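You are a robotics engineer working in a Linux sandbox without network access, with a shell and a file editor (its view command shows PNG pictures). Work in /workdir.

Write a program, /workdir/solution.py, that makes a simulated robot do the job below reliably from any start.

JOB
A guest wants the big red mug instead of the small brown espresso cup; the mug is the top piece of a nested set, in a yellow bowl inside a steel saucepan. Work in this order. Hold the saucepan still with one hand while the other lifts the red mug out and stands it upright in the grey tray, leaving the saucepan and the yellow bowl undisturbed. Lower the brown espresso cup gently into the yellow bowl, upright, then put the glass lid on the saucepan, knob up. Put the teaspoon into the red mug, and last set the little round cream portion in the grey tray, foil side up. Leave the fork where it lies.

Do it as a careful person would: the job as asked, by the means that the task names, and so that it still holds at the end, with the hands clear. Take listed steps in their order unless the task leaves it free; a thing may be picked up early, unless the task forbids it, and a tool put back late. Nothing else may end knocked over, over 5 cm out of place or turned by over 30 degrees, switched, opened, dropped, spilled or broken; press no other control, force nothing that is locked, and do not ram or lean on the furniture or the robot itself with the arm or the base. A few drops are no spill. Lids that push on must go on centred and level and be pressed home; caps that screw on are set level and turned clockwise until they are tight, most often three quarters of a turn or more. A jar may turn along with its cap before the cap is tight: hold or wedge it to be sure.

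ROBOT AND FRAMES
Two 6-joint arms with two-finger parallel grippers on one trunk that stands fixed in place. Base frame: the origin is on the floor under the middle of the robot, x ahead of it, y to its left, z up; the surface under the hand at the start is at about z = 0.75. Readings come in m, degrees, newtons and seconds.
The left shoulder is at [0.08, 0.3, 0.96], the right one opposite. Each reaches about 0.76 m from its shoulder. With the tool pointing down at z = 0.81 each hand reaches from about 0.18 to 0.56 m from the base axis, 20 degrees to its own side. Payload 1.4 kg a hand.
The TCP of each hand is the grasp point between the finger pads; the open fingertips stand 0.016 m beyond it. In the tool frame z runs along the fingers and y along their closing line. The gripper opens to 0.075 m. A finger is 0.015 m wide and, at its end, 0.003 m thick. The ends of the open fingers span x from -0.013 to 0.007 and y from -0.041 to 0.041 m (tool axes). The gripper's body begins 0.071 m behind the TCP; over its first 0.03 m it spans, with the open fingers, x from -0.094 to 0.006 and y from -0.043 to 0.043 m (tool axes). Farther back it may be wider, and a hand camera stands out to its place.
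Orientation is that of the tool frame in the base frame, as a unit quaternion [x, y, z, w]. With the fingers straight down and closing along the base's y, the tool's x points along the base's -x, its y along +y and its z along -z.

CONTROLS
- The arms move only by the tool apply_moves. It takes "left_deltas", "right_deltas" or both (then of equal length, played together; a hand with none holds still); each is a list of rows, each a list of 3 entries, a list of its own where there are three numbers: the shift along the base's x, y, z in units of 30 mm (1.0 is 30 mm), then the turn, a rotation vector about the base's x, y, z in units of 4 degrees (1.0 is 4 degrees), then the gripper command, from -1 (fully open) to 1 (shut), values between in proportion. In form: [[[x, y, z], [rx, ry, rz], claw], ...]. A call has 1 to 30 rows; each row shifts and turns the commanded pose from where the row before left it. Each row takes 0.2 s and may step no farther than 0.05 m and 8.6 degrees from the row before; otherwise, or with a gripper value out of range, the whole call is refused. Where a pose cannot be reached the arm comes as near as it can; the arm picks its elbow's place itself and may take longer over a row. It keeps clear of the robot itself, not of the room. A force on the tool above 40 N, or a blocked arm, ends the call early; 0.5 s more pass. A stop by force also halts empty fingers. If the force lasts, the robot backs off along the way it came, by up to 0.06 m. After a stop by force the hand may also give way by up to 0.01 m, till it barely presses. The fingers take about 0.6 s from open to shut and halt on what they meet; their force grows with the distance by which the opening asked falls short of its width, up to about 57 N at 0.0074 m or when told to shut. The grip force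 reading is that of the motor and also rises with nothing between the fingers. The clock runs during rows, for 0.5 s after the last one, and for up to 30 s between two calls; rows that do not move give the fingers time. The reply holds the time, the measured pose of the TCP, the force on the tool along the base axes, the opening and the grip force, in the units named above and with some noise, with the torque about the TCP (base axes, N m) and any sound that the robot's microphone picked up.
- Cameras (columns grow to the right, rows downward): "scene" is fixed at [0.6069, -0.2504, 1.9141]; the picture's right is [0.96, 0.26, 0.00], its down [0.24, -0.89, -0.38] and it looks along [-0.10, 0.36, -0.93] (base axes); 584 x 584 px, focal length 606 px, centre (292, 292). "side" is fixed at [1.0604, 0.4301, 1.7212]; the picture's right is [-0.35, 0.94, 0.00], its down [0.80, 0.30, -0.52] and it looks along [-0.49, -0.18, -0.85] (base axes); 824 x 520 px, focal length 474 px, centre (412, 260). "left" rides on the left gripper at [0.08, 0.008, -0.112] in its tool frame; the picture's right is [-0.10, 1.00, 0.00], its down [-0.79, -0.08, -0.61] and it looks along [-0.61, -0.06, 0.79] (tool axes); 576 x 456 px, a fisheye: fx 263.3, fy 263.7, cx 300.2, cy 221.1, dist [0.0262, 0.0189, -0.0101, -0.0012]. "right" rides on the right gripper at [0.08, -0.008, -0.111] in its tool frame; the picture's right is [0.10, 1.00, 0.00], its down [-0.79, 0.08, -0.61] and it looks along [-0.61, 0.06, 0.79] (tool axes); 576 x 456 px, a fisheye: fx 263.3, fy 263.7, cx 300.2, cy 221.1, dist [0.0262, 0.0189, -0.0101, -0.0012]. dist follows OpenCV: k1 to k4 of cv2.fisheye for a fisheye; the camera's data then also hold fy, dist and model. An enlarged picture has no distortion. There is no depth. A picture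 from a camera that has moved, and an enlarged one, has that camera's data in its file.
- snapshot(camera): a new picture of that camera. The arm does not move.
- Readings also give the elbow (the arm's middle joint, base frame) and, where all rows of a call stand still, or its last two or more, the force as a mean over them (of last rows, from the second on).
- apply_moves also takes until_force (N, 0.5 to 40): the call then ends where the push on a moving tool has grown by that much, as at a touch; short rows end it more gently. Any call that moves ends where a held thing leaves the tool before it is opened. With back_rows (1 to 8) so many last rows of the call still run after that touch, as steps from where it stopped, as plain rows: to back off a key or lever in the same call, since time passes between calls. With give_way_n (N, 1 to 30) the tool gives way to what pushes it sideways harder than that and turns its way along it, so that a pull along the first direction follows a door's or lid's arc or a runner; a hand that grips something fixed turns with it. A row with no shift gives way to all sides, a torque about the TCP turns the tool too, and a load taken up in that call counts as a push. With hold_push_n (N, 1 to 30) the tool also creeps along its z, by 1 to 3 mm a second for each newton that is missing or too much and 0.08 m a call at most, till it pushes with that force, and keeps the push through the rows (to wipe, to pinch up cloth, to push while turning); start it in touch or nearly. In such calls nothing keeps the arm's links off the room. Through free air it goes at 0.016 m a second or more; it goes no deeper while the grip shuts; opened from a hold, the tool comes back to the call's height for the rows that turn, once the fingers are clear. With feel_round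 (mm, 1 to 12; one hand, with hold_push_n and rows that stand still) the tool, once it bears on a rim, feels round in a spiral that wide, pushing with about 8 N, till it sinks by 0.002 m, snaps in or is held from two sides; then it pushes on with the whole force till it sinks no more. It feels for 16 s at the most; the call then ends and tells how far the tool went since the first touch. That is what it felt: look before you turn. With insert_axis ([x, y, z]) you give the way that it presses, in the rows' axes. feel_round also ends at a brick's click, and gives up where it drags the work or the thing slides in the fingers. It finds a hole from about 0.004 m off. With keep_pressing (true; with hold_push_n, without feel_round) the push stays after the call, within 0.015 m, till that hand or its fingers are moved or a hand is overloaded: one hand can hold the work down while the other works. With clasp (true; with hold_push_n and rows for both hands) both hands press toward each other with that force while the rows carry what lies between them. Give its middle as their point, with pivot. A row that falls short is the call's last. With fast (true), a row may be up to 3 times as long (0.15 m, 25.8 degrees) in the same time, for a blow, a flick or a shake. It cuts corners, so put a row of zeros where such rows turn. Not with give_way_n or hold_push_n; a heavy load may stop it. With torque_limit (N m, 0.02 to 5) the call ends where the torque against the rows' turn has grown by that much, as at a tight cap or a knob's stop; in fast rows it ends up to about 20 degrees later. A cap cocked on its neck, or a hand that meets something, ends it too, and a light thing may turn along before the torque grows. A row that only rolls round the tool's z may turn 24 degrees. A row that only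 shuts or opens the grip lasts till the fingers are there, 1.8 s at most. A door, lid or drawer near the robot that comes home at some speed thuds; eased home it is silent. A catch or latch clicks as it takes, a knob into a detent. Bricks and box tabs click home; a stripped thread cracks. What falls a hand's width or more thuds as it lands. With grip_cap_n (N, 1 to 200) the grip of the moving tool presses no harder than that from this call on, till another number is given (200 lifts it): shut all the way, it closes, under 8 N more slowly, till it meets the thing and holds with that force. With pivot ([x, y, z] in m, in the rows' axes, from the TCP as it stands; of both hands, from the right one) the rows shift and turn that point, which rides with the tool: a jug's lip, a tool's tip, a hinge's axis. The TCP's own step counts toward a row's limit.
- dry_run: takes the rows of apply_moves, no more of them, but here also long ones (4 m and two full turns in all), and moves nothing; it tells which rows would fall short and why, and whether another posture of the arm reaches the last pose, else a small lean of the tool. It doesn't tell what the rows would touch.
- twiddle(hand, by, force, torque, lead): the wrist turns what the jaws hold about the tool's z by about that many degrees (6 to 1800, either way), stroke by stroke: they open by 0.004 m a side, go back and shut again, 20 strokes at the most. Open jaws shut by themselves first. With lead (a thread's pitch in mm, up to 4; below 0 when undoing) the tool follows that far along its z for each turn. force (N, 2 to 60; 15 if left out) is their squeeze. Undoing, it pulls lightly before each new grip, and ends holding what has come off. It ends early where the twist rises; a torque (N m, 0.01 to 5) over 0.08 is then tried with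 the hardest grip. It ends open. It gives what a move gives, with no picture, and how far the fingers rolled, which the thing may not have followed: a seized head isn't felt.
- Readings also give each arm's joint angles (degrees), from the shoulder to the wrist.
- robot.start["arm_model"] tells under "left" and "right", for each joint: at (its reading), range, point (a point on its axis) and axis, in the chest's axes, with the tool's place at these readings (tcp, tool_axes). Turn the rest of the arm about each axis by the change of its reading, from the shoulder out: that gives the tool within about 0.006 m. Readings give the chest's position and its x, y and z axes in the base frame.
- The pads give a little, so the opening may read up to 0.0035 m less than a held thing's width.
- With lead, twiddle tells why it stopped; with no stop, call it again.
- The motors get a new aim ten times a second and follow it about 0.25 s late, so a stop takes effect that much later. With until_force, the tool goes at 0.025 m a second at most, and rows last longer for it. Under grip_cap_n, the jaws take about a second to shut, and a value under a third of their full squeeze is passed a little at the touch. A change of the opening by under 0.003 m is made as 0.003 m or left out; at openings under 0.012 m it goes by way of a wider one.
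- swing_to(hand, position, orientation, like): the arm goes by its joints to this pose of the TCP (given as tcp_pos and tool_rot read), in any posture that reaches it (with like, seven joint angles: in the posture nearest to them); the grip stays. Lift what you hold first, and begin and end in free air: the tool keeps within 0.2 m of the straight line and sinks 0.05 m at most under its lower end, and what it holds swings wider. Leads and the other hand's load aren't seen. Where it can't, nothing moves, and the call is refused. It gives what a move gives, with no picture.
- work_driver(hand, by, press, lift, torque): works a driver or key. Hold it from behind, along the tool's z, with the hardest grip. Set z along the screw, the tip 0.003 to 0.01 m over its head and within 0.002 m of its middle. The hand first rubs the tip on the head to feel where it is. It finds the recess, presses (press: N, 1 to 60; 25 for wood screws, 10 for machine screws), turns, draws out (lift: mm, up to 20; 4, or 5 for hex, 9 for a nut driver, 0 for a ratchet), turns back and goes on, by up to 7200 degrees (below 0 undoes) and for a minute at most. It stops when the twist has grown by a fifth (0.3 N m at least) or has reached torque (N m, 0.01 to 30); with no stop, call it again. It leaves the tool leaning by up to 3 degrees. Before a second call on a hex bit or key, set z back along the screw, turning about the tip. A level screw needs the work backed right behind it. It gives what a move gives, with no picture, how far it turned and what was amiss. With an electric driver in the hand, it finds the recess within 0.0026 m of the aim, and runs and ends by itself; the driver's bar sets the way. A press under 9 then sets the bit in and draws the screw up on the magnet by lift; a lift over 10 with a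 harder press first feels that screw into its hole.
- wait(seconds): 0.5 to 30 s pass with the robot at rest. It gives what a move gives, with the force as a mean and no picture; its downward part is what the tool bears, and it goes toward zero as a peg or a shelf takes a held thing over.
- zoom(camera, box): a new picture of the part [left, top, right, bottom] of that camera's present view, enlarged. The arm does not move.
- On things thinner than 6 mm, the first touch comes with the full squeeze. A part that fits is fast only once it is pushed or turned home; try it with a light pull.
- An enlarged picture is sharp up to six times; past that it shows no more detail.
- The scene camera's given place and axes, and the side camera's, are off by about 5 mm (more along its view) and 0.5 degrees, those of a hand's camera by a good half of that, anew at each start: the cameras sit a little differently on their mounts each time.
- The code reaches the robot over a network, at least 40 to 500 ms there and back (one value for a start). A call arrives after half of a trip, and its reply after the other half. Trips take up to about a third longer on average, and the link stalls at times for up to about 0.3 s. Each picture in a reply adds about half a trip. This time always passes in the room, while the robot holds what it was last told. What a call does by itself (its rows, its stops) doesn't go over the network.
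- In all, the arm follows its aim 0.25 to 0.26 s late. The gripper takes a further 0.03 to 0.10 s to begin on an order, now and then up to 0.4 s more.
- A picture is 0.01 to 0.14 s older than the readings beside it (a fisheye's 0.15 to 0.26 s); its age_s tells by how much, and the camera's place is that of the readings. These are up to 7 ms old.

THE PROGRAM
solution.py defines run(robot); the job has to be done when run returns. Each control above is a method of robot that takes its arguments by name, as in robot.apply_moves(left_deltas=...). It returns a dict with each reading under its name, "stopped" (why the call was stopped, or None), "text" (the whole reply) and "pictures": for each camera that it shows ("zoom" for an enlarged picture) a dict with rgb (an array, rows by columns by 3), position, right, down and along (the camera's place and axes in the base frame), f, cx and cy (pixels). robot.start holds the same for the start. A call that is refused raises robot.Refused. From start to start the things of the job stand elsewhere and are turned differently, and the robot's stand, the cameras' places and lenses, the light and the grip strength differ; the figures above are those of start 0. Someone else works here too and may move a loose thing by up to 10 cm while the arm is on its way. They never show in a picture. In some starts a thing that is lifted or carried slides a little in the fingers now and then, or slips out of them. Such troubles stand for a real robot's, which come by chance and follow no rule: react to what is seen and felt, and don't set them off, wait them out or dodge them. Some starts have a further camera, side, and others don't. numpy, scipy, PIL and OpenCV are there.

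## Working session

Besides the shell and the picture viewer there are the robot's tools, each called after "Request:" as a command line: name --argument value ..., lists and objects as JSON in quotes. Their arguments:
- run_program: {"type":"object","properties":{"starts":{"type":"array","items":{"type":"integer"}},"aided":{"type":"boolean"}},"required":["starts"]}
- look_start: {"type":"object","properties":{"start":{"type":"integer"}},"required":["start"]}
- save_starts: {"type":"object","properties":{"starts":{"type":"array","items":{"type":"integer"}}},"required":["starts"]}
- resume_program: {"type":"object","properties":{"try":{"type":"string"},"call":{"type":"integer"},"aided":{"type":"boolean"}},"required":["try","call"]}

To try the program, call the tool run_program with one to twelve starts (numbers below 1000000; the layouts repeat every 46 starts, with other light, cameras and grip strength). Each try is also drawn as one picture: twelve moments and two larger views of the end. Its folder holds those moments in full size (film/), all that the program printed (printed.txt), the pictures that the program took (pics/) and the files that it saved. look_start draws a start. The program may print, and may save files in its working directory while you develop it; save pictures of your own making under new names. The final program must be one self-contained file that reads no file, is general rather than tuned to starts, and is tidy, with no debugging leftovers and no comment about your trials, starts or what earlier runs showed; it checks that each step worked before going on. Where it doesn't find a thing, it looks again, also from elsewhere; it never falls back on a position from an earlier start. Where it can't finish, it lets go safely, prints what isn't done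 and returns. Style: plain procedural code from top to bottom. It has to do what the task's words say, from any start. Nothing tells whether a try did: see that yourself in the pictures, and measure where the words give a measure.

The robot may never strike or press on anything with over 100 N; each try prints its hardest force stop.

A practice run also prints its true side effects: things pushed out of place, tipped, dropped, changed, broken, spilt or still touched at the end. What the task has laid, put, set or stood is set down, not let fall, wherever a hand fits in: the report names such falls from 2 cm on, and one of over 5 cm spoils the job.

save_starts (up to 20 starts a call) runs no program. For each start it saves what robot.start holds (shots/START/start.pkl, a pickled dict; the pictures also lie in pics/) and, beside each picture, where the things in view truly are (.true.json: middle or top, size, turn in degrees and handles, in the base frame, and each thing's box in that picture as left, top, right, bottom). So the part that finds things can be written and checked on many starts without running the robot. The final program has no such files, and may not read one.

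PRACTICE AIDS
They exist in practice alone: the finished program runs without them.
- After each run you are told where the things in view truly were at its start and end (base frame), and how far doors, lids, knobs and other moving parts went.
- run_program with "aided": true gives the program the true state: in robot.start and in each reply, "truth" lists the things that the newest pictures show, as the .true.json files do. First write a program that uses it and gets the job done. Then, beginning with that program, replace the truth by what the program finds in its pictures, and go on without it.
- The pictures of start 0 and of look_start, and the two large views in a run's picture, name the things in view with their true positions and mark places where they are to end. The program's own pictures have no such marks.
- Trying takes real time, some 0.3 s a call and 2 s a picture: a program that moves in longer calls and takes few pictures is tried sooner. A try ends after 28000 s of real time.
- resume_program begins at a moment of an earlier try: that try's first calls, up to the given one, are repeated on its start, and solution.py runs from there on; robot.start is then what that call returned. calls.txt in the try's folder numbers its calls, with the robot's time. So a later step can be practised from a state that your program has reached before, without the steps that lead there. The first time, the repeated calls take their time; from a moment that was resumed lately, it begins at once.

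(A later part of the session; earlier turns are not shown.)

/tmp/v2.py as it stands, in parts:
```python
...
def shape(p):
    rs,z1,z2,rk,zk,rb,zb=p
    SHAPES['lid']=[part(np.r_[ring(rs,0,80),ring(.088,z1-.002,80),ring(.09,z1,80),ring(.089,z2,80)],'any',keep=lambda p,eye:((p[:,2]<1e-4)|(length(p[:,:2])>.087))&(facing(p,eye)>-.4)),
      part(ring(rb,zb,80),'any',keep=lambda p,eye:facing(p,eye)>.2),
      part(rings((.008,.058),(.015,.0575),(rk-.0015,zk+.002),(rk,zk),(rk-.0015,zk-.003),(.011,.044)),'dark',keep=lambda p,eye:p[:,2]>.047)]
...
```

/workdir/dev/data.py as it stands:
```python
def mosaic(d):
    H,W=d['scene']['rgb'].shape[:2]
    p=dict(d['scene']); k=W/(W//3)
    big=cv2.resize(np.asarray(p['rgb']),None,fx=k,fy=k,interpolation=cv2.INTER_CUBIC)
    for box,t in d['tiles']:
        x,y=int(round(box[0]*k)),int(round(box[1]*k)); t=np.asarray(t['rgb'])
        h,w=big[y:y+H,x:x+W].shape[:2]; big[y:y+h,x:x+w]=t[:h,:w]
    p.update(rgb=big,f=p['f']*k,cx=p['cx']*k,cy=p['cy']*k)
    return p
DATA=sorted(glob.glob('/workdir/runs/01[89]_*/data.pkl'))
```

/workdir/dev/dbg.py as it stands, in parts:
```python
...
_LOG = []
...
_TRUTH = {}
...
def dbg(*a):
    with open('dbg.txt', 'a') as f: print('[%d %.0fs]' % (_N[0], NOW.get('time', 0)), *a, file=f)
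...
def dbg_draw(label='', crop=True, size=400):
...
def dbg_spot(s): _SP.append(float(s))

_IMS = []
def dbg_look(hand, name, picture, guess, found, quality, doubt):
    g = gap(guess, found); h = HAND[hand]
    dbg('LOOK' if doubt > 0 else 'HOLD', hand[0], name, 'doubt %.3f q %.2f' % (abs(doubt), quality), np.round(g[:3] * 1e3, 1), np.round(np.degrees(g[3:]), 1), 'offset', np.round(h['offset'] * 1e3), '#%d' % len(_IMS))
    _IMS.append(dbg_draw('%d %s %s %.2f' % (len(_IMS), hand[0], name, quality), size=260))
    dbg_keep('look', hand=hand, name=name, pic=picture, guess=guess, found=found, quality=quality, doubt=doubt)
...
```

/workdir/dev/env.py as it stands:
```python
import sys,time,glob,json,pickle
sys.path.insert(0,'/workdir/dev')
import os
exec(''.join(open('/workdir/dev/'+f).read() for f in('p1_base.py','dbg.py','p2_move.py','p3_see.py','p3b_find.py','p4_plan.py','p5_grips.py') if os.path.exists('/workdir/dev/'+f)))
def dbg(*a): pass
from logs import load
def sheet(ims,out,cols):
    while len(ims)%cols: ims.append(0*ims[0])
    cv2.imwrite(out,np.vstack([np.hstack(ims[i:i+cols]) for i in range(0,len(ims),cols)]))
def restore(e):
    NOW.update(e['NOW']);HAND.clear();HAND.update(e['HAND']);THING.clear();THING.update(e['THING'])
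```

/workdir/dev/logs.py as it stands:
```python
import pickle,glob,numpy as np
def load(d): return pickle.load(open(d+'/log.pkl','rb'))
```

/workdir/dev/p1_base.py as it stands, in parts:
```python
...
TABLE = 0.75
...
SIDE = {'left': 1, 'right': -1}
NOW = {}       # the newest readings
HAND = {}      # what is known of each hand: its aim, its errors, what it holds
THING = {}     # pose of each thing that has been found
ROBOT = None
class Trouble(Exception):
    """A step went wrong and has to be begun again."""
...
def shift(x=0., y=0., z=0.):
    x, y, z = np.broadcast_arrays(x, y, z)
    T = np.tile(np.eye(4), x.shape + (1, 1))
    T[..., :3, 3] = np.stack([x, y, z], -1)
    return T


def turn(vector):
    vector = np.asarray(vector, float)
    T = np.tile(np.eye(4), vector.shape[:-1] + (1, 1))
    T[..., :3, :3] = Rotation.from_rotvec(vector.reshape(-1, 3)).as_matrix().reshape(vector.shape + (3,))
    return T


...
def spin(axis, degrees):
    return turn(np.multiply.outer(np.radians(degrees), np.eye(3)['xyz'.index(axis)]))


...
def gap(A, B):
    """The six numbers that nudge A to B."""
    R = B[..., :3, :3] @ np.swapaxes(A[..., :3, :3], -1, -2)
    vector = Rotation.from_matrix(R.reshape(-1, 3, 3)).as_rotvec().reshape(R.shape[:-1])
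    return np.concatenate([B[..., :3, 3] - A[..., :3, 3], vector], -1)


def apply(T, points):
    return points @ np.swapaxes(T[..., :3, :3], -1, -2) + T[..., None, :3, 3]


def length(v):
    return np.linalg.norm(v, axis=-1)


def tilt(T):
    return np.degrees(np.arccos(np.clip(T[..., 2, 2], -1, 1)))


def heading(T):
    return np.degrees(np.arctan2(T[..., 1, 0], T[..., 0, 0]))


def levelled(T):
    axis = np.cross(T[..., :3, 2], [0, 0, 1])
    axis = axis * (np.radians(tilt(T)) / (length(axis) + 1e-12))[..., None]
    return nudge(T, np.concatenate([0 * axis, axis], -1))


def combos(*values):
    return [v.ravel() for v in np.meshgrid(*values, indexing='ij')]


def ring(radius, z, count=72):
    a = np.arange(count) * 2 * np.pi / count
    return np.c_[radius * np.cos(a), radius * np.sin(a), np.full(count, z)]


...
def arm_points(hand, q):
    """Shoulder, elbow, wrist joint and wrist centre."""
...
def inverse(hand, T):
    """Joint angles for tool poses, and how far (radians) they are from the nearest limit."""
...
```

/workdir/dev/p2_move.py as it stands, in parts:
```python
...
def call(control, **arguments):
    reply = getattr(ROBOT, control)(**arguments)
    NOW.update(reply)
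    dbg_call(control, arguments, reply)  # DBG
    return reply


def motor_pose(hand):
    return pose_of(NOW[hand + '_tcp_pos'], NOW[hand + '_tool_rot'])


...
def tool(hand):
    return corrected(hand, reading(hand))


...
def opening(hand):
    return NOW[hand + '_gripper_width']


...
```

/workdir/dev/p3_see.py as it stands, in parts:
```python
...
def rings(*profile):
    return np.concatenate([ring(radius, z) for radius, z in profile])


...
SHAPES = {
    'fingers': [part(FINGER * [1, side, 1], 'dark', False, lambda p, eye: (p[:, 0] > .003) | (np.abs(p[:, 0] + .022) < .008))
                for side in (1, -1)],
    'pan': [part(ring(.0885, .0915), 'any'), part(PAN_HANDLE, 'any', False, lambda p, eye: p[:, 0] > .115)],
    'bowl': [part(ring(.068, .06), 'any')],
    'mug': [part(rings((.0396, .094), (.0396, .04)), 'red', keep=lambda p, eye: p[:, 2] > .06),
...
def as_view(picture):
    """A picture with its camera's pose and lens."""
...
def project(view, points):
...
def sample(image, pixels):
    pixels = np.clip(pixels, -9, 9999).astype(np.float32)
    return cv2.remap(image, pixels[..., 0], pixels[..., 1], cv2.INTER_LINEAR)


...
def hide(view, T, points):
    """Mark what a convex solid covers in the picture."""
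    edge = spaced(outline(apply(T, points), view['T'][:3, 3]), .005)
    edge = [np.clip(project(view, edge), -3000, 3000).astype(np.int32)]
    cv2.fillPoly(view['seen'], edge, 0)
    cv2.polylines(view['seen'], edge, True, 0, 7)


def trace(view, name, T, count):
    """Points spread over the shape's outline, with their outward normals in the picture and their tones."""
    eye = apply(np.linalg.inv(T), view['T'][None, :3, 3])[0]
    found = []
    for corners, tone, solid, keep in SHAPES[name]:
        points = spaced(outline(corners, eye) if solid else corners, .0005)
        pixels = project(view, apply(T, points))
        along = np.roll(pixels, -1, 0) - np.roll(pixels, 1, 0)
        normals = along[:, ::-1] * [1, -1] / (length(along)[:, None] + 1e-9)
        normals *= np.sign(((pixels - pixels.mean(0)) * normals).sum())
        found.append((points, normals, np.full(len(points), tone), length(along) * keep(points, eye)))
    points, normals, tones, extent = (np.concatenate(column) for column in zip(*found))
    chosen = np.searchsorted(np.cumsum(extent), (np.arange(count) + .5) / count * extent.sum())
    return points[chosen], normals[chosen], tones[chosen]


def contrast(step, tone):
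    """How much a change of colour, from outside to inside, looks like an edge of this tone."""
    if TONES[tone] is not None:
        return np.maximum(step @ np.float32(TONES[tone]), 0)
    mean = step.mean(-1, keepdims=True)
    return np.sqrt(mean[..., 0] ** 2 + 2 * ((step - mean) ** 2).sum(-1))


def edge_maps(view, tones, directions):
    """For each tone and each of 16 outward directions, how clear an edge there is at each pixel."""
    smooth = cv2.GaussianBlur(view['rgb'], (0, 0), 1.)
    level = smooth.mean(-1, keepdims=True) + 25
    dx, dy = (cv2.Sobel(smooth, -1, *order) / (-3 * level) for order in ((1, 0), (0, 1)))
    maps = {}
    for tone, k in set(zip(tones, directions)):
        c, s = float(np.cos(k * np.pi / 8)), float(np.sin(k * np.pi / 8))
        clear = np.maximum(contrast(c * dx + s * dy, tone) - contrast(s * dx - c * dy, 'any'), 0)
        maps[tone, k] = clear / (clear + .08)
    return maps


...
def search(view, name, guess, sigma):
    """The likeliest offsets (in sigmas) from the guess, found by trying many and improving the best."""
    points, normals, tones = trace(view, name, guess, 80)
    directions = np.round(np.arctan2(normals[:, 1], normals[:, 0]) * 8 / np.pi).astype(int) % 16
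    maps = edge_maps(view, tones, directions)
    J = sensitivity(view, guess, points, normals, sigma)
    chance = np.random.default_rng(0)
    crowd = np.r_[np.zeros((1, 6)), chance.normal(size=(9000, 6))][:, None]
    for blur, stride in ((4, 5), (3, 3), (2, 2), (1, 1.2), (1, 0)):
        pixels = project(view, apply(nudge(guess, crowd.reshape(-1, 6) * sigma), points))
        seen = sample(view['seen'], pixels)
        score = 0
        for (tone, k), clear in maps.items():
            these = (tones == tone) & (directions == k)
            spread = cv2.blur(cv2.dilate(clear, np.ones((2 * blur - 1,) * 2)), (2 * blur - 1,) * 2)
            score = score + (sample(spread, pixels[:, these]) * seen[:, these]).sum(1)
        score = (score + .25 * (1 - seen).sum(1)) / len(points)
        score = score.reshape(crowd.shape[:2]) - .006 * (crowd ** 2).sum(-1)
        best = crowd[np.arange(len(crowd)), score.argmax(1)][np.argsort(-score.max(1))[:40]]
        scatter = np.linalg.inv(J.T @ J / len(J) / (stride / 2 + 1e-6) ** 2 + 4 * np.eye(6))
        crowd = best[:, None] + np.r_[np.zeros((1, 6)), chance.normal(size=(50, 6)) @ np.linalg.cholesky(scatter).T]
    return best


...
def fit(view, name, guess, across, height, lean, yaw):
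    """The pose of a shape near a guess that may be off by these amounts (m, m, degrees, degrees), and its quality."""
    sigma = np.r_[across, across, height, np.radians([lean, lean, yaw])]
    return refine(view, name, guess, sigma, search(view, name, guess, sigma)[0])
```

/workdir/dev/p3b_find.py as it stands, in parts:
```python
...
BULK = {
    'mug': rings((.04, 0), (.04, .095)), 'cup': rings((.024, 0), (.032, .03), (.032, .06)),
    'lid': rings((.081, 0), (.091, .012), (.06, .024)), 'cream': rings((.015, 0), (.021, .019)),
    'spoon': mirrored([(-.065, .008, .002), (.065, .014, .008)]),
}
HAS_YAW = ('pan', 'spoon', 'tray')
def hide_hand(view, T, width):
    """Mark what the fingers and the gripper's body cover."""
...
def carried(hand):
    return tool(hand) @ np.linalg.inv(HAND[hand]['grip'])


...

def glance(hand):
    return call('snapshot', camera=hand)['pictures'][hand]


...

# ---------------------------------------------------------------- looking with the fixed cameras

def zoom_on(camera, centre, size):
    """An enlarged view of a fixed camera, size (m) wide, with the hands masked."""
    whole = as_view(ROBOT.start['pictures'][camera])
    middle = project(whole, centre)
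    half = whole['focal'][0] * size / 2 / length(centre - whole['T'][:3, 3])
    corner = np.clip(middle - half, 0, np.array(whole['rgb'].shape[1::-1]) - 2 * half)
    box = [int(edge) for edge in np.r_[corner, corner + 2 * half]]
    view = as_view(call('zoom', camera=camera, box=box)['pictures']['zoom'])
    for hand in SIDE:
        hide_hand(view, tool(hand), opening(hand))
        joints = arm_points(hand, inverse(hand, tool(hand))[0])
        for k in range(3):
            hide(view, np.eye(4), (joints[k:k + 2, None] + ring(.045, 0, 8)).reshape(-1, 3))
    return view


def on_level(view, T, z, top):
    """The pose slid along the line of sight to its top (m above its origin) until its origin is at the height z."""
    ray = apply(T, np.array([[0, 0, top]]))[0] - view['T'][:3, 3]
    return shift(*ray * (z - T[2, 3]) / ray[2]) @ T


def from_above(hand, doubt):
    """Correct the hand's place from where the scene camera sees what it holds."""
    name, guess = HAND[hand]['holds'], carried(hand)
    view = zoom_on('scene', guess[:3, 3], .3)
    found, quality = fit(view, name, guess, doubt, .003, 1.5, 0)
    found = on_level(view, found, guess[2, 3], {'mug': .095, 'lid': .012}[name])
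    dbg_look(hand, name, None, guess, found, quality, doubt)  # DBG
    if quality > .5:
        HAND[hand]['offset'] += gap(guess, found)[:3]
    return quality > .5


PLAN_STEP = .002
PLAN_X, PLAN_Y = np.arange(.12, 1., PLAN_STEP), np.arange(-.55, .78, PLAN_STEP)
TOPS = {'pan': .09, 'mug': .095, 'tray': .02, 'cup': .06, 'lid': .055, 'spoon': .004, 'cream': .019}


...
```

View /tmp/s.jpg

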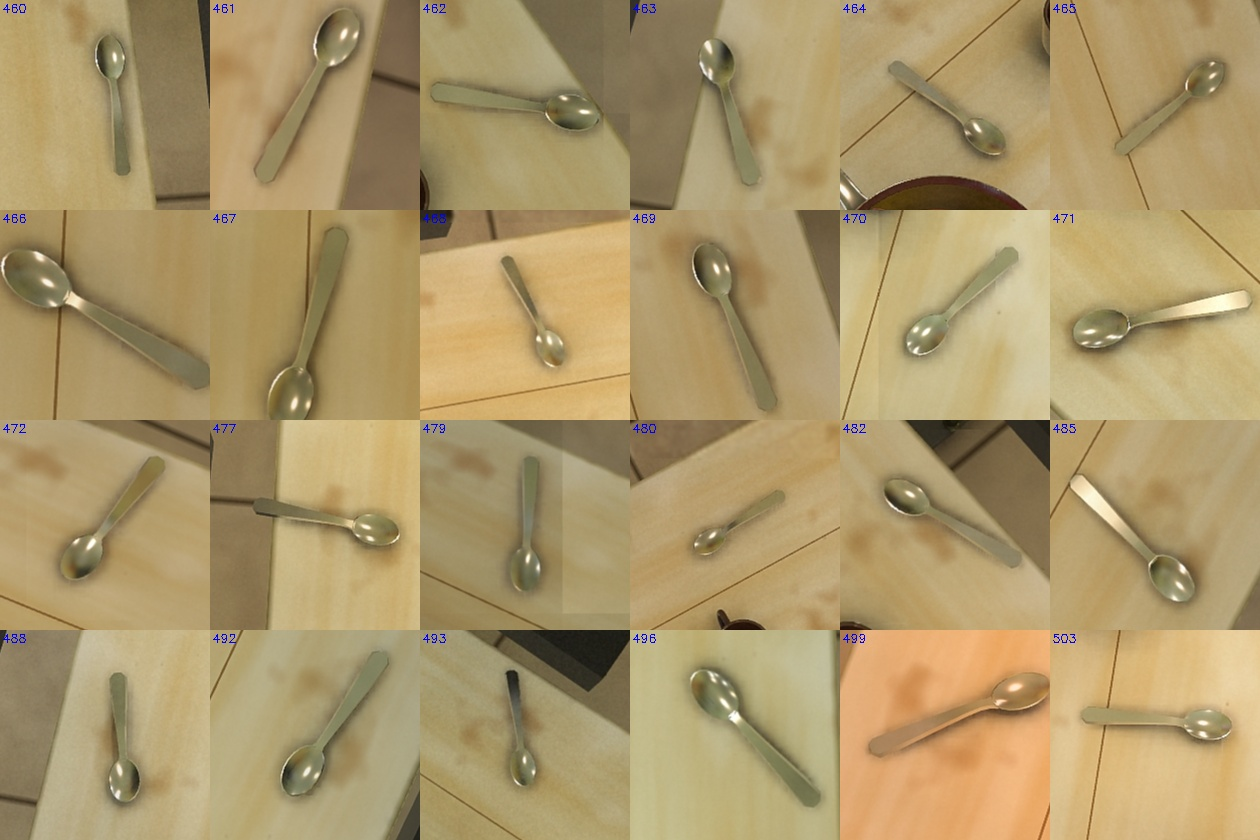

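```bash
cd /workdir; cat > /tmp/a3.py <<'E'
exec(open('/workdir/dev/env.py').read()); exec(open('/workdir/dev/data.py').read())
PLAN_STEP=.002
def plan_view(view, z):
    """The picture laid flat on the level z, as a camera far above would see it."""
    x, y = np.meshgrid(np.arange(.08, 1., PLAN_STEP), np.arange(.8, -.55, -PLAN_STEP))
    places = np.stack([x, y, 0 * x + z], -1)
    return dict(rgb=sample(view['rgb'], project(view, places)), T=shift(.001, 0, 100) @ spin('x', 180), dist=None,
                focal=np.full(2, 100 / PLAN_STEP), centre=np.zeros(2), places=places)
TOPS = {'pan': .09, 'mug': .095, 'tray': .028, 'cup': .06, 'lid': .012, 'spoon': .005, 'cream': .019}
def spot(view,name,z):
    plan=plan_view(view,z+TOPS[name])
    tones=[p[1] for p in SHAPES[name]]
    maps=edge_maps(plan,np.repeat(tones,16),list(range(16))*len(tones))
    turns={'pan':np.arange(0,360,2),'tray':np.arange(0,180,2),'spoon':np.arange(0,360,4)}.get(name,[0])
    best=np.zeros(plan['rgb'].shape[:2],np.float32); yaw=0*best
    maps={k:np.pad(cv2.dilate(m,np.ones((DIL,DIL))),140) for k,m in maps.items()}
    H,W=best.shape
    for t in turns:
        T=spin('z',t)
        points,normals,tn=trace(plan,name,T,60)
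        ks=np.round(np.arctan2(normals[:,1],normals[:,0])*8/np.pi).astype(int)%16
        score=0*best
        for (u,v),tone,k in zip(np.round(project(plan,apply(T,points))).astype(int)+140,tn,ks):
            score+=maps[tone,k][v:v+H,u:u+W]
        yaw[score>best]=t; best=np.maximum(best,score)
    out=[]
    for _ in range(6):
        i,j=np.unravel_index(best.argmax(),best.shape); p=plan['places'][i,j]
        out.append((shift(p[0],p[1],z)@spin('z',yaw[i,j]),best[i,j]/60))
        best[length(plan['places']-p)<.04]=0
    return out
DIL=1
for f in DATA:
    d=pickle.load(open(f,'rb')); v=as_view(d['scene']); o=f.split('start')[1][:3]; t0=time.time()
    for n in ('pan','mug','tray','lid','cup','cream','spoon'):
        T=d['truth'][n]; c=spot(v,n,T[2,3])
        r=[k for k,(P,s) in enumerate(c) if length((P-T)[:2,3])<.035]
        oth=max(s for k,(P,s) in enumerate(c) if k not in r)
        o+=' | %s %s %.2f/%.2f'%(n[:2],r[0] if r else '-',c[r[0]][1] if r else 0,oth)
        if r and n in HAS_YAW: o+=' %3.0f'%((heading(c[r[0]][0])-heading(T)+90)%(180 if n=='tray' else 360)-90)
    print(o.replace('0.','.'),'%.1fs'%(time.time()-t0))
E
python3 /tmp/a3.py
```

```text
460 | pa 0 .71/.40   0 | mu 0 .58/.29 | tr 0 .39/.19   0 | li 0 .56/.56 | cu 0 .89/.40 | cr 1 .64/.88 | sp 2 .57/.67  -3 5.6s
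461 | pa 0 .69/.48   2 | mu 0 .66/.29 | tr 0 .43/.20   2 | li 1 .56/.58 | cu 0 .86/.41 | cr 1 .62/.87 | sp - .00/.60 5.4s
462 | pa 0 .73/.47  -2 | mu 0 .66/.30 | tr 0 .30/.20 -89 | li 0 .61/.55 | cu 0 .90/.45 | cr 1 .64/.91 | sp - .00/.69 5.5s
463 | pa 0 .73/.45   0 | mu 0 .64/.25 | tr 0 .53/.24  -1 | li 1 .50/.56 | cu 0 .86/.52 | cr 1 .70/.86 | sp - .00/.57 5.6s
464 | pa 0 .80/.44   2 | mu 0 .68/.33 | tr 0 .55/.26   1 | li 1 .49/.57 | cu 0 .87/.48 | cr 4 .45/.89 | sp - .00/.60 5.6s
465 | pa 0 .72/.46   0 | mu 0 .67/.31 | tr 0 .33/.20  -0 | li 1 .56/.59 | cu 0 .87/.37 | cr 1 .67/.89 | sp - .00/.60 5.6s
466 | pa 0 .69/.45   0 | mu 0 .68/.29 | tr 0 .43/.21  -1 | li 1 .54/.59 | cu 0 .87/.52 | cr 1 .48/.88 | sp - .00/.61 5.5s
467 | pa 0 .75/.47   0 | mu 0 .78/.30 | tr 0 .47/.22  -1 | li 1 .50/.68 | cu 0 .88/.43 | cr 1 .68/.88 | sp - .00/.59 5.5s
468 | pa 0 .70/.38   0 | mu 0 .62/.26 | tr 0 .48/.21  -0 | li 1 .56/.60 | cu 0 .84/.60 | cr 1 .56/.85 | sp 0 .62/.59  -0 5.4s
469 | pa 0 .69/.45   0 | mu 0 .63/.30 | tr 0 .46/.25  -0 | li 0 .61/.58 | cu 0 .86/.40 | cr 1 .63/.89 | sp 2 .55/.56  -2 5.1s
470 | pa 0 .73/.52   2 | mu 0 .69/.28 | tr 0 .47/.23   1 | li 1 .50/.55 | cu 0 .88/.43 | cr 1 .65/.90 | sp - .00/.61 5.1s
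471 | pa 0 .73/.48   2 | mu 0 .66/.31 | tr 0 .40/.21  -1 | li 1 .51/.58 | cu 0 .89/.42 | cr 1 .66/.88 | sp 3 .59/.62  -0 5.3s
472 | pa 0 .79/.49   0 | mu 0 .68/.28 | tr 0 .36/.20   0 | li 0 .66/.55 | cu 0 .87/.49 | cr 2 .45/.88 | sp - .00/.68 5.6s
477 | pa 0 .74/.47   2 | mu 0 .69/.28 | tr 0 .49/.25  -0 | li 1 .50/.58 | cu 0 .90/.42 | cr 1 .62/.89 | sp - .00/.62 5.3s
479 | pa 0 .75/.43   0 | mu 0 .60/.27 | tr 0 .38/.20   1 | li 0 .68/.55 | cu 0 .86/.51 | cr 2 .43/.87 | sp - .00/.67 5.1s
480 | pa 0 .76/.42   0 | mu 0 .67/.25 | tr 0 .35/.17   1 | li 1 .54/.59 | cu 0 .86/.37 | cr 1 .72/.88 | sp 0 .59/.56  -2 5.1s
482 | pa 0 .66/.49   0 | mu 0 .66/.28 | tr 0 .41/.19  -0 | li 0 .63/.57 | cu 0 .88/.47 | cr 1 .66/.89 | sp - .00/.61 4.8s
485 | pa 0 .70/.43  -2 | mu 0 .58/.32 | tr 0 .44/.21  -0 | li 1 .51/.56 | cu 0 .87/.37 | cr 1 .62/.87 | sp 0 .62/.56   0 5.2s
488 | pa 0 .76/.50   0 | mu 0 .67/.26 | tr 0 .43/.25  -1 | li 1 .49/.55 | cu 0 .89/.46 | cr 1 .70/.89 | sp 0 .58/.58   1 5.2s
492 | pa 0 .71/.43   0 | mu 0 .67/.31 | tr 0 .33/.17  -1 | li 1 .52/.57 | cu 0 .89/.43 | cr 1 .64/.90 | sp - .00/.65 5.2s
493 | pa 0 .71/.40   0 | mu 0 .64/.27 | tr 0 .36/.16   0 | li 0 .58/.56 | cu 0 .87/.37 | cr 1 .52/.87 | sp 0 .60/.55   4 5.2s
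496 | pa 0 .70/.43   2 | mu 0 .72/.32 | tr 0 .42/.21  -1 | li 1 .50/.59 | cu 0 .87/.39 | cr 1 .59/.88 | sp - .00/.57 5.4s
499 | pa 0 .77/.54   0 | mu 0 .69/.25 | tr 0 .45/.22  -1 | li 0 .55/.55 | cu 0 .90/.48 | cr 1 .66/.82 | sp - .00/.60 5.5s
503 | pa 0 .73/.46   0 | mu 0 .68/.25 | tr 0 .50/.22   1 | li 1 .51/.58 | cu 0 .90/.45 | cr 1 .67/.90 | sp - .00/.60 5.9s
```

```bash
cd /workdir; grep -m3 'would meet' runs/017_start1/dbg.txt | cut -c1-420; cat > /tmp/a4.py <<'E'
exec(open('/workdir/dev/env.py').read())
L=pickle.load(open('runs/017_start1/log.pkl','rb'))
def skel(hand,T):
    q=inverse(hand,T)[0]; P=arm_points(hand,q)
    return np.r_[P, apply(T,np.array([[-.044,0,-.07],[0,0,0]])), apply(T,np.array([[.08,0,-.112]]))]
for e in L:
    if e['kind']=='look' and e['hand']=='right':
        restore(e); a,b=skel('left',motor_pose('left')),skel('right',motor_pose('right'))
        seg=lambda s:[s[i]+np.linspace(0,1,20)[:,None]*(s[i+1]-s[i]) for i in range(5)]+[s[6:7]]
        print(e['call']); print(np.array([[length(x[:,None]-y).min() for y in seg(b)] for x in seg(a)]))
print(a,b)
E
python3 /tmp/a4.py; cat dev/x_dry.py | head -40
```

```text
[29 62s] !! None ['right hand out of reach, approached as far as the arm can: row 5 (row 5: the arm would meet the other arm; short by 0.005 m and 2.0 degrees)']
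[30 63s] !! None ['right hand out of reach, approached as far as the arm can: row 3 (row 3: the arm would meet the other arm; short by 0.003 m and 1.0 degrees)']
[31 64s] !! None ['right hand out of reach, approached as far as the arm can: row 3 (row 3: the arm would meet the other arm; short by 0.003 m and 1.0 degrees)']
28
[[0.437 0.377 0.378 0.392 0.447 0.433]
 [0.375 0.185 0.167 0.167 0.207 0.242]
 [0.376 0.182 0.15  0.149 0.173 0.184]
 [0.395 0.186 0.15  0.149 0.165 0.139]
 [0.443 0.231 0.182 0.169 0.169 0.139]
 [0.408 0.263 0.249 0.249 0.28  0.224]]
34
[[0.424 0.364 0.365 0.378 0.437 0.43 ]
 [0.358 0.167 0.151 0.151 0.201 0.249]
 [0.358 0.156 0.121 0.121 0.159 0.185]
 [0.376 0.157 0.121 0.121 0.146 0.124]
 [0.423 0.197 0.148 0.141 0.15  0.123]
 [0.387 0.23  0.22  0.22  0.265 0.218]]
65
[[0.433 0.383 0.386 0.403 0.422 0.447]
 [0.36  0.182 0.171 0.17  0.184 0.249]
 [0.36  0.175 0.15  0.141 0.147 0.188]
 [0.376 0.176 0.15  0.137 0.14  0.136]
 [0.422 0.216 0.176 0.148 0.142 0.136]
 [0.39  0.259 0.253 0.252 0.261 0.238]]
[[0.079 0.293 0.96 ]
 [0.14  0.268 1.216]
 [0.339 0.188 1.083]
 [0.358 0.18  1.012]
 [0.387 0.177 0.92 ]
 [0.365 0.175 0.84 ]
 [0.256 0.179 0.924]] [[ 0.075 -0.286  0.96 ]
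 [ 0.221 -0.149  1.132]
 [ 0.399  0.017  1.065]
 [ 0.45   0.064  1.04 ]
 [ 0.5    0.14   1.008]
 [ 0.532  0.181  0.944]
 [ 0.465  0.067  0.906]]

def zoom_on(cam, X, size):
    p = ROBOT.start['pictures'][cam]; d = X - p['position']; z = d @ p['along']
    u, v, h = p['cx'] + p['f'] * (d @ p['right']) / z, p['cy'] + p['f'] * (d @ p['down']) / z, size / 2 * p['f'] / z
    H, W = p['rgb'].shape[:2]
    return call('zoom', camera=cam, box=[int(max(0, u - h)), int(max(0, v - h)), int(min(W, u + h)), int(min(H, v + h))])['pictures']['zoom']
def run(robot):
    global ROBOT
    ROBOT = robot; NOW.update(robot.start); dbg_truth(robot.start)
    for h in SIDE: wake(h)
    THING.update(_TRUTH)
    try:
        for h in SIDE: park(h)
        for c in ('scene', 'side'):
            if c in robot.start['pictures']: dbg_keep('survey', cam=c, pic=call('snapshot', camera=c)['pictures'][c])
        THING.update(_TRUTH)
        for n, size in dict(pan=.5, tray=.4, cup=.2, lid=.28, spoon=.22, cream=.18).items():
            dbg_keep('zoom', name=n, pic=zoom_on('scene', THING[n][:3, 3] + ([-.07, 0, .09] if n == 'pan' else 0), size))
        yaw = np.arange(0, 360, 10)
        jobs = [('left', 'pan', pan_grips(), .05), ('left', 'cup', cup_grips(), .075), ('left', 'lid', lid_grips(), .075), ('left', 'spoon', spoon_grips(), .03),
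                ('right', 'mug', mug_grips(), .03), ('right', 'cream', cream_grips(), .06)]
        for h, n, (g, c), w in jobs:
            if h == 'right' and n == 'mug': park('left')
            THING.update(_TRUTH)
            m = merit(h, THING[n] @ g, w, [(n, 1 if n == 'pan' else 0)]) - c
            G = g[m.argmax()]
            set_jaws(h, w)
            travel(h, backed(THING[n] @ G, .07, .035))
            dbg_keep('look', hand=h, name=n, pic=call('snapshot', camera=h)['pictures'][h])
            if length(gap(THING[n], _TRUTH[n])[:3]) > .01: dbg('MOVED', n); continue
            glide(h, backed(THING[n] @ G, .03, .02))
            dbg_keep('look', hand=h, name=n, pic=call('snapshot', camera=h)['pictures'][h])
        s, c = mug_goals(); G = mug_grips()[0][40]
        travel('right', shift(*THING['tray'][:3, 3] + [0, 0, .16]) @ pointing(20, 45))
        dbg_keep('look', hand='right', name='tray', pic=call('snapshot', camera='right')['pictures']['right'])
    finally:
        dbg_end()
```

```bash
cd /workdir; cp -r dev dev_old1; python3 - <<'E'
s=open('dev/p3b_find.py').read()
head=s[:s.index('# ---------------------------------------------------------------- looking with the fixed cameras')]
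head=head.replace("""    'lid': rings((.081, 0), (.091, .012), (.06, .024)), 'cream': rings((.015, 0), (.021, .019)),
""","""    'lid': rings((.081, 0), (.091, .012), (.06, .024)), 'cream': rings((.015, 0), (.021, .019)),
    'pan': rings((.085, 0), (.089, .092)),
""")
new='''# ---------------------------------------------------------------- looking with the fixed cameras

TOPS = {'pan': .09, 'mug': .095, 'tray': .028, 'lid': .012, 'cup': .06, 'cream': .019, 'spoon': .005}
SPAN = {'pan': .55, 'tray': .4}    # width of an enlarged view, for the larger things
NESTED = {'mug': .028, 'cup': .019, 'lid': .082}    # height over the table when in or on the pan
HANDLES = {'mug': (.05, .066, .008, .08), 'cup': (.037, .05, .004, .053)}    # from, to, half width, height


def fixed_view(picture):
    """A fixed camera's picture with the arms masked."""
    view = as_view(picture)
    for hand in SIDE:
        hide_hand(view, tool(hand), opening(hand))
        joints = arm_points(hand, inverse(hand, tool(hand))[0])
        for k in range(3):
            hide(view, np.eye(4), (joints[k:k + 2, None] + ring(.045, 0, 8)).reshape(-1, 3))
    return view


def zoom_on(camera, centre, size):
    """An enlarged view of a fixed camera, size (m) wide."""
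    whole = as_view(ROBOT.start['pictures'][camera])
    half = whole['focal'][0] * size / 2 / length(centre - whole['T'][:3, 3])
    corner = np.clip(project(whole, centre) - half, 0, np.array(whole['rgb'].shape[1::-1]) - 2 * half)
    box = [int(edge) for edge in np.r_[corner, corner + 2 * half]]
    return fixed_view(call('zoom', camera=camera, box=box)['pictures']['zoom'])


def on_level(view, T, z, top):
    """The pose slid along the line of sight to its top (m above its origin) until its origin is at the height z."""
    ray = apply(T, np.array([[0, 0, top]]))[0] - view['T'][:3, 3]
    return shift(*ray * (z - T[2, 3]) / ray[2]) @ T


def from_above(hand, doubt):
    """Correct the hand's place from where the scene camera sees what it holds."""
    name, guess = HAND[hand]['holds'], carried(hand)
    view = zoom_on('scene', guess[:3, 3], .3)
    found, quality = fit(view, name, guess, doubt, .003, 1.5, 0)
    found = on_level(view, found, guess[2, 3], TOPS[name])
    dbg_look(hand, name, None, guess, found, quality, doubt)  # DBG
    if quality > .5:
        HAND[hand]['offset'] += gap(guess, found)[:3]
    return quality > .5


def apart(A, B):
    """The distance between two poses as seen from above."""
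    return length(A[..., :2, 3] - B[..., :2, 3])


def in_tray(T, inset=0.):
    return (np.abs((np.linalg.inv(THING['tray']) @ T)[:2, 3]) < np.array([.098, .108]) - inset).all()


def level(name, T):
    """The height of a thing's underside when it stands at this place."""
    if name in NESTED and apart(T, THING['pan']) < .05:
        return TABLE + NESTED[name]
    return TABLE + .003 * (name != 'tray' and 'tray' in THING and in_tray(T))


def plan_view(view, z, step):
    """The picture laid flat on the level z, as a camera high above would see it."""
    x, y = np.meshgrid(np.arange(.1, 1., step), np.arange(.8, -.6, -step))
    pixels = project(view, np.stack([x, y, 0 * x + z], -1))
    rows, columns = np.nonzero(sample(view['seen'], pixels))
    used = np.s_[rows.min():rows.max() + 1, columns.min():columns.max() + 1]
    return dict(rgb=sample(view['rgb'], pixels[used]), seen=sample(view['seen'], pixels[used]), x=x[used], y=y[used],
                T=shift(1e-5, 0, 100) @ spin('x', 180), focal=np.full(2, 100 / step), centre=np.zeros(2), dist=None)


def spot(view, name, step):
    """The poses at which most of a thing's outline lies on edges of a picture, the likeliest first."""
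    for other in set(BULK) & set(THING) - {name, 'pan' if name == 'mug' else ''}:
        if name not in ('pan', 'tray'):
            hide(view, THING[other], BULK[other])
    plan = plan_view(view, TABLE + TOPS[name], step)
    (height, width), border = plan['x'].shape, int(.27 / step)
    tones = {tone for _, tone, _, _ in SHAPES[name]}
    maps = edge_maps(plan, *combos(list(tones), range(16)))
    maps = {key: np.pad(clear * plan['seen'], border) for key, clear in maps.items()}
    best, yaws = np.zeros((2, height, width), np.float32)
    for yaw in np.arange(0, 360, 3) if name in HAS_YAW else [0]:
        points, normals, tones = trace(plan, name, spin('z', yaw), 60)
        pixels = np.round(project(plan, apply(spin('z', yaw), points))).astype(int) + border
        score = sum(maps[tone, k][v:v + height, u:u + width] for (u, v), tone, k in zip(pixels, tones, compass(normals)))
        yaws[score > best] = yaw
        best = np.maximum(best, score)
    poses = []
    for _ in range(3):
        k = np.unravel_index(best.argmax(), best.shape)
        poses.append(shift(plan['x'][k], plan['y'][k], TABLE) @ spin('z', yaws[k]))
        dbg_spot(best[k] / 60)  # DBG
        best[np.hypot(plan['x'] - plan['x'][k], plan['y'] - plan['y'][k]) < .04] = 0
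    return [on_level(view, T, level(name, T), TOPS[name]) for T in poses]


def handle_yaw(view, name, T):
    """The turn at which a strip that leaves the wall differs most from what lies on both sides of it."""
    near, far, half, z = HANDLES[name]
    along, across = combos(np.linspace(near, far, 8), [-half - .004, -half / 3, 0, half / 3, half + .004])
    yaws = np.arange(0, 360, 3)
    pixels = project(view, apply(T @ spin('z', yaws), np.c_[along, across, 0 * along + z]))
    colours = np.log(sample(view['rgb'], pixels) + 20).reshape(len(yaws), 8, 5, 3)
    steps = colours[:, :, 1:4].mean(2, keepdims=True) - colours[:, :, ::4]
    return yaws[contrast(steps, SHAPES[name][0][1]).min(-1).mean(-1).argmax()]


def examine(camera, name, guess):
    """A thing's pose from an enlarged picture of the place where it should be, or None if it isn't there."""
    view = zoom_on(camera, guess[:3, 3] + [0, 0, TOPS[name]], SPAN.get(name, .26))
    fits = [fit(view, name, levelled(guess) @ spin('z', yaw), .008, .002, .2, 4 * (name in HAS_YAW))
            for yaw in ((0, 90) if name == 'tray' else (0,))]
    found, quality = max(fits, key=lambda both: both[1])
    found = on_level(view, levelled(found), level(name, found), TOPS[name])
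    if name in HANDLES:
        found = found @ spin('z', handle_yaw(view, name, found))
    dbg_look('scene', name, None, guess, found, quality, .008)  # DBG
    if name == 'mug' and apart(found, THING['pan']) < .05:    # its foot is in the middle, so it leans
        lean = np.cross([0, 0, 1], found[:3, 3] - THING['pan'][:3, 3]) / TOPS[name]
        found = shift(*THING['pan'][:2, 3], found[2, 3]) @ turn(lean) @ spin('z', heading(found))
    return found if quality > .6 else None


def guesses(name):
    """Where to look for a thing, and with which camera: where it was, then all over, ever more closely."""
    cameras = [camera for camera in ('scene', 'side') if camera in ROBOT.start['pictures']]
    if name in THING:
        yield 'scene', THING[name]
    for camera in cameras:
        for guess in spot(fixed_view(glance(camera)), name, .002):
            yield camera, guess
    for camera, x, y in zip(*combos(cameras, [.33, .66], [.45, .12, -.25])):
        yield str(camera), spot(zoom_on(str(camera), np.array([x, y, TABLE]), .5), name, .001)[0]


def find(name):
    for camera, guess in guesses(name):
        found = examine(camera, name, guess)
        if found is not None:
            THING[name] = found
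            return
    raise Trouble('the %s is nowhere to be seen' % name)
'''
open('dev/p3b_find.py','w').write(head.replace("def glance(hand):\n    return call('snapshot', camera=hand)['pictures'][hand]","def glance(camera):\n    return call('snapshot', camera=camera)['pictures'][camera]")+new)
s=open('dev/p3_see.py').read()
s=s.replace("""    directions = np.round(np.arctan2(normals[:, 1], normals[:, 0]) * 8 / np.pi).astype(int) % 16
""","""    directions = compass(normals)
""").replace('''def edge_maps(view''','''def compass(normals):
    return np.round(np.arctan2(normals[:, 1], normals[:, 0]) * 8 / np.pi).astype(int) % 16


def edge_maps(view''')
s=s.replace("""        found.append((points, normals, np.full(len(points), tone), length(along) * keep(points, eye)))
""","""        shown = np.where(sample(view['seen'], pixels[None])[0], 1, .3)
        found.append((points, normals, np.full(len(points), tone), length(along) * keep(points, eye) * shown))
""")
open('dev/p3_see.py','w').write(s)
s=open('dev/dbg.py').read()
s=s.replace("g = gap(guess, found); h = HAND[hand]","g = gap(guess, found); h = HAND.get(hand, dict(offset=(found - _TRUTH.get(name, found))[:3, 3]))")
open('dev/dbg.py','w').write(s)
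E
cat >> dev/data.py <<'E'
class Fake:
    def __init__(s,d):
        s.d=d; s.start=dict(d['NOW0'],pictures=d['start']); s.big=mosaic(d); s.n=0
    def snapshot(s,camera): s.n+=1; return dict(pictures={camera:s.d[camera]},text='',stopped=None)
    def zoom(s,camera,box):
        s.n+=1
        p=dict(s.d[camera]); src=s.big if camera=='scene' else p; k0=src['f']/p['f']; k=584/(box[2]-box[0])
        M=np.array([[k/k0,0,-box[0]*k+.5*k/k0-.5],[0,k/k0,-box[1]*k+.5*k/k0-.5]])
        p.update(rgb=cv2.warpAffine(np.asarray(src['rgb']),M,(584,584),flags=cv2.INTER_CUBIC),f=p['f']*k,cx=(p['cx']-box[0])*k,cy=(p['cy']-box[1])*k)
        return dict(pictures={'zoom':p},text='',stopped=None)
def use(f):
    global ROBOT
    d=pickle.load(open(f,'rb')); ROBOT=Fake(d); NOW.update(d['NOW']); HAND.update(d['HAND']); THING.clear(); _TRUTH.clear(); _TRUTH.update(d['truth']); _LOG.clear(); _IMS.clear()
    return d
E
cat > /tmp/a5.py <<'E'
exec(open('/workdir/dev/env.py').read()); exec(open('/workdir/dev/data.py').read())
for f in DATA[int(sys.argv[1])::2]:
    d=use(f); o=f.split('start')[1][:3]; t0=time.time(); E=[]
    for n in TOPS:
        k=len(_LOG)
        try: find(n)
        except Trouble: o+=' | %s LOST'%n; continue
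        qs=[e['quality'] for e in _LOG[k:] if e['kind']=='look']
        g=gap(d['truth'][n],THING[n])
        o+=' | %s %s %.0f,%.0f'%(n[:2],'/'.join('%.2f'%q for q in qs),g[0]*1e3,g[1]*1e3)
        if n in HAS_YAW+('mug','cup'): o+=' y%.0f'%((heading(THING[n])-heading(d['truth'][n])+90)%(180 if n=='tray' else 360)-90)
        if n=='mug': o+=' t%.0f'%tilt(THING[n])
    print(o.replace('0.','.'),'%.0fs'%(time.time()-t0),flush=True)
    pickle.dump(_IMS,open('/tmp/ims%s.pkl'%o[:3],'wb'))
E
export OMP_NUM_THREADS=1; python3 /tmp/a5.py 0 > /tmp/o0 2>&1 & python3 /tmp/a5.py 1 > /tmp/o1 2>&1; wait; cat /tmp/o0 /tmp/o1
```

```text
460 | pa .95 -6,-0 y0 | mu .68 -7,-0 y-6 t6 | tr .98 -5,0 y0 | lid LOST | cu .94 -6,1 y0 | cr .94 531,428 | sp .52/.38/.42/.30/.38/.26/.82 -8,0 y0 43s
462 | pa .91 10,-9 y-0 | mug LOST | tr .38/.51/.37/.64 -2,11 y0 | lid LOST | cu .95 8,-5 y1 | cr .56/.73 6,-12 | sp .53/.35/.38/.29/.42/.44/.82 6,-6 y1 74s
464 | pa .94 4,1 y1 | mug LOST | tr .77 9,-2 y1 | li .65 4,3 | cu .93 2,0 y-5 | cream LOST | sp .50/.43/.47/.32/.33/.24/.62 2,-1 y0 59s
466 | pa .92 -1,-1 y-0 | mu .63 -2,-1 y-3 t6 | tr .99 -3,1 y-1 | li .72 -0,-2 | cu .95 2,0 y1 | cr .92 -1,2 | sp .45/.38/.52/.48/.23/.49/.85 0,2 y0 16s
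468 | pa .85 -5,7 y-0 | mu .60 -6,7 y0 t6 | tr .99 -6,8 y-0 | li .62 -5,4 | cu .69 -4,6 y-1 | cr .90 -5,8 | sp .36/.40/.48/.30/.22/.28/.67 -2,6 y-1 19s
470 | pa .94 10,12 y0 | mug LOST | tr .88 10,11 y0 | li .60 10,14 | cu .90 8,17 y7 | cr .95 9,11 | sp .38/.35/.32/.41/.34/.43/.77 10,16 y1 45s
472 | pa .96 -5,-1 y-0 | mu .60 -6,-1 y-3 t6 | tr .75 -6,-6 y-0 | lid LOST | cu .89 -4,1 y4 | cr .84 306,400 | sp .45/.30/.57/.21/.16/.39/.76 -8,3 y-1 47s
479 | pa .96 -1,-1 y-0 | mug LOST | tr .88 -1,-2 y0 | lid LOST | cu .79 0,-0 y0 | cr .98 432,330 | sp .34/.46/.38/.46/.35/.28/.76 -2,-0 y0 72s
482 | pa .96 -2,3 y0 | mu .65 -3,3 y-6 t6 | tr .97 -0,2 y0 | lid LOST | cu .96 -3,3 y0 | cr 1.00 307,368 | sp .37/.45/.47/.22/.32/.34/.81 -5,2 y-0 49s
488 | pa .89 16,-1 y0 | mug LOST | tr .98 15,-6 y-0 | li .65 18,-1 | cu .94 17,1 y0 | cr .89 14,-2 | sp .51/.48/.34/.37/.49/.42/.82 15,-1 y1 47s
493 | pa .87 -1,-8 y0 | mu .64 -2,-8 y0 t6 | tr .96 2,-8 y-0 | li .62 -4,-8 | cu .79 -2,-9 y1 | cr .91 2,-9 | sp .51/.58/.61 -1,-11 y-1 13s
499 | pa .90 7,14 y0 | mug LOST | tr .76 5,10 y-1 | li .70 10,15 | cu .96 7,16 y24 | cr .86 4,13 | spoon LOST 80s
461 | pa .96 10,-2 y1 | mu .66 9,-2 y-3 t7 | tr .95 15,-4 y1 | li .69 6,-1 | cu .95 7,-3 y4 | cr .83 12,-4 | sp .50/.52/.40/.34/.44/.38/.70 9,-4 y0 17s
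463 | pa .94 -3,-8 y-0 | mu .65 -4,-8 y3 t6 | tr 1.00 -5,-10 y-1 | li .69 -3,-13 | cu .94 -1,-9 y-2 | cr .95 -6,-7 | sp .46/.30/.43/.30/.42/.29/.66 -1,-8 y-1 17s
465 | pa .95 -10,1 y-0 | mug LOST | tr .79 -15,-3 y-1 | lid LOST | cu .87 -10,4 y1 | cr .76 430,418 | sp .32/.57/.39/.43/.32/.24/.84 -12,7 y-2 69s
467 | pa .96 3,7 y-0 | mu .80 2,7 y0 t6 | tr .98 3,6 y-0 | li .69 5,8 | cu .90 4,9 y-4 | cr .94 2,7 | sp .50/.33/.39/.29/.27/.34/.81 3,7 y-1 16s
469 | pa .94 4,6 y0 | mu .65 3,6 y-6 t7 | tr .99 6,6 y-0 | lid LOST | cu .91 4,7 y2 | cr .79 424,442 | sp .38/.31/.51/.37/.44/.30/.71 2,8 y0 45s
471 | pa .98 5,-5 y0 | mu .60 4,-5 y6 t6 | tr .98 5,-11 y0 | li .70 7,-4 | cu .92 2,-3 y15 | cr .94 2,-8 | sp .54/.74 3,-6 y1 12s
477 | pa .98 11,4 y-0 | mug LOST | tr .98 11,0 y-0 | li .70 13,6 | cu .93 10,6 y12 | cr .89 10,2 | sp .48/.37/.60/.43/.46/.27/.73 9,5 y-0 44s
480 | pa .95 1,3 y0 | mu .83 -1,3 y0 t6 | tr .91 2,1 y0 | lid LOST | cu .89 -1,4 y3 | cr .90 429,419 | sp .69 -1,6 y-1 39s
485 | pa .96 10,15 y-0 | mu .68 9,15 y-3 t7 | tr .96 8,18 y-1 | lid LOST | cu .88 12,17 y-1 | cr .61 431,373 | sp .63 11,18 y-0 40s
492 | pa .98 -9,-17 y-0 | mu .63 -10,-17 y-6 t6 | tr .88 -12,-20 y-1 | li .75 -8,-18 | cu .96 -9,-15 y1 | cr .80 -11,-18 | sp .58/.55/.51/.33/.40/.26/.86 -9,-16 y1 19s
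496 | pa .94 -11,1 y0 | mu .71 -12,1 y0 t6 | tr .97 -9,-0 y0 | li .69 -14,1 | cu .86 -14,1 y7 | cr .91 -12,-1 | sp .40/.46/.44/.30/.29/.23/.82 -15,1 y0 17s
503 | pa .97 2,12 y1 | mu .68 1,12 y9 t6 | tr .96 5,9 y1 | li .73 2,16 | cu .91 -3,12 y14 | cr .96 3,9 | sp .38/.33/.39/.52/.34/.43/.57/.57/.34/.37/.37/.37/.61 -7,1 y-1 31s
```

```bash
cd /workdir; cat > /tmp/a6.py <<'E'
exec(open('/workdir/dev/env.py').read()); exec(open('/workdir/dev/data.py').read())
ims=[]
for a in sys.argv[1:]:
    s,n=a.split(':'); d=use([f for f in DATA if 'start'+s in f][0]); find('pan')
    T=d['truth'][n].copy(); T[:2,3]+=(THING['pan']-d['truth']['pan'])[:2,3]
    r=examine('scene',n,T); e=_LOG[-1]
    ims.append(dbg_draw('%s %.2f'%(a,e['quality']),size=320))
sheet(ims,'/tmp/s.jpg',4)
E
python3 /tmp/a6.py 462:mug 464:mug 470:mug 499:mug 460:lid 472:lid 479:lid 485:lid 462:tray 464:cream 499:spoon 503:spoon
```

```text
(no output)
```

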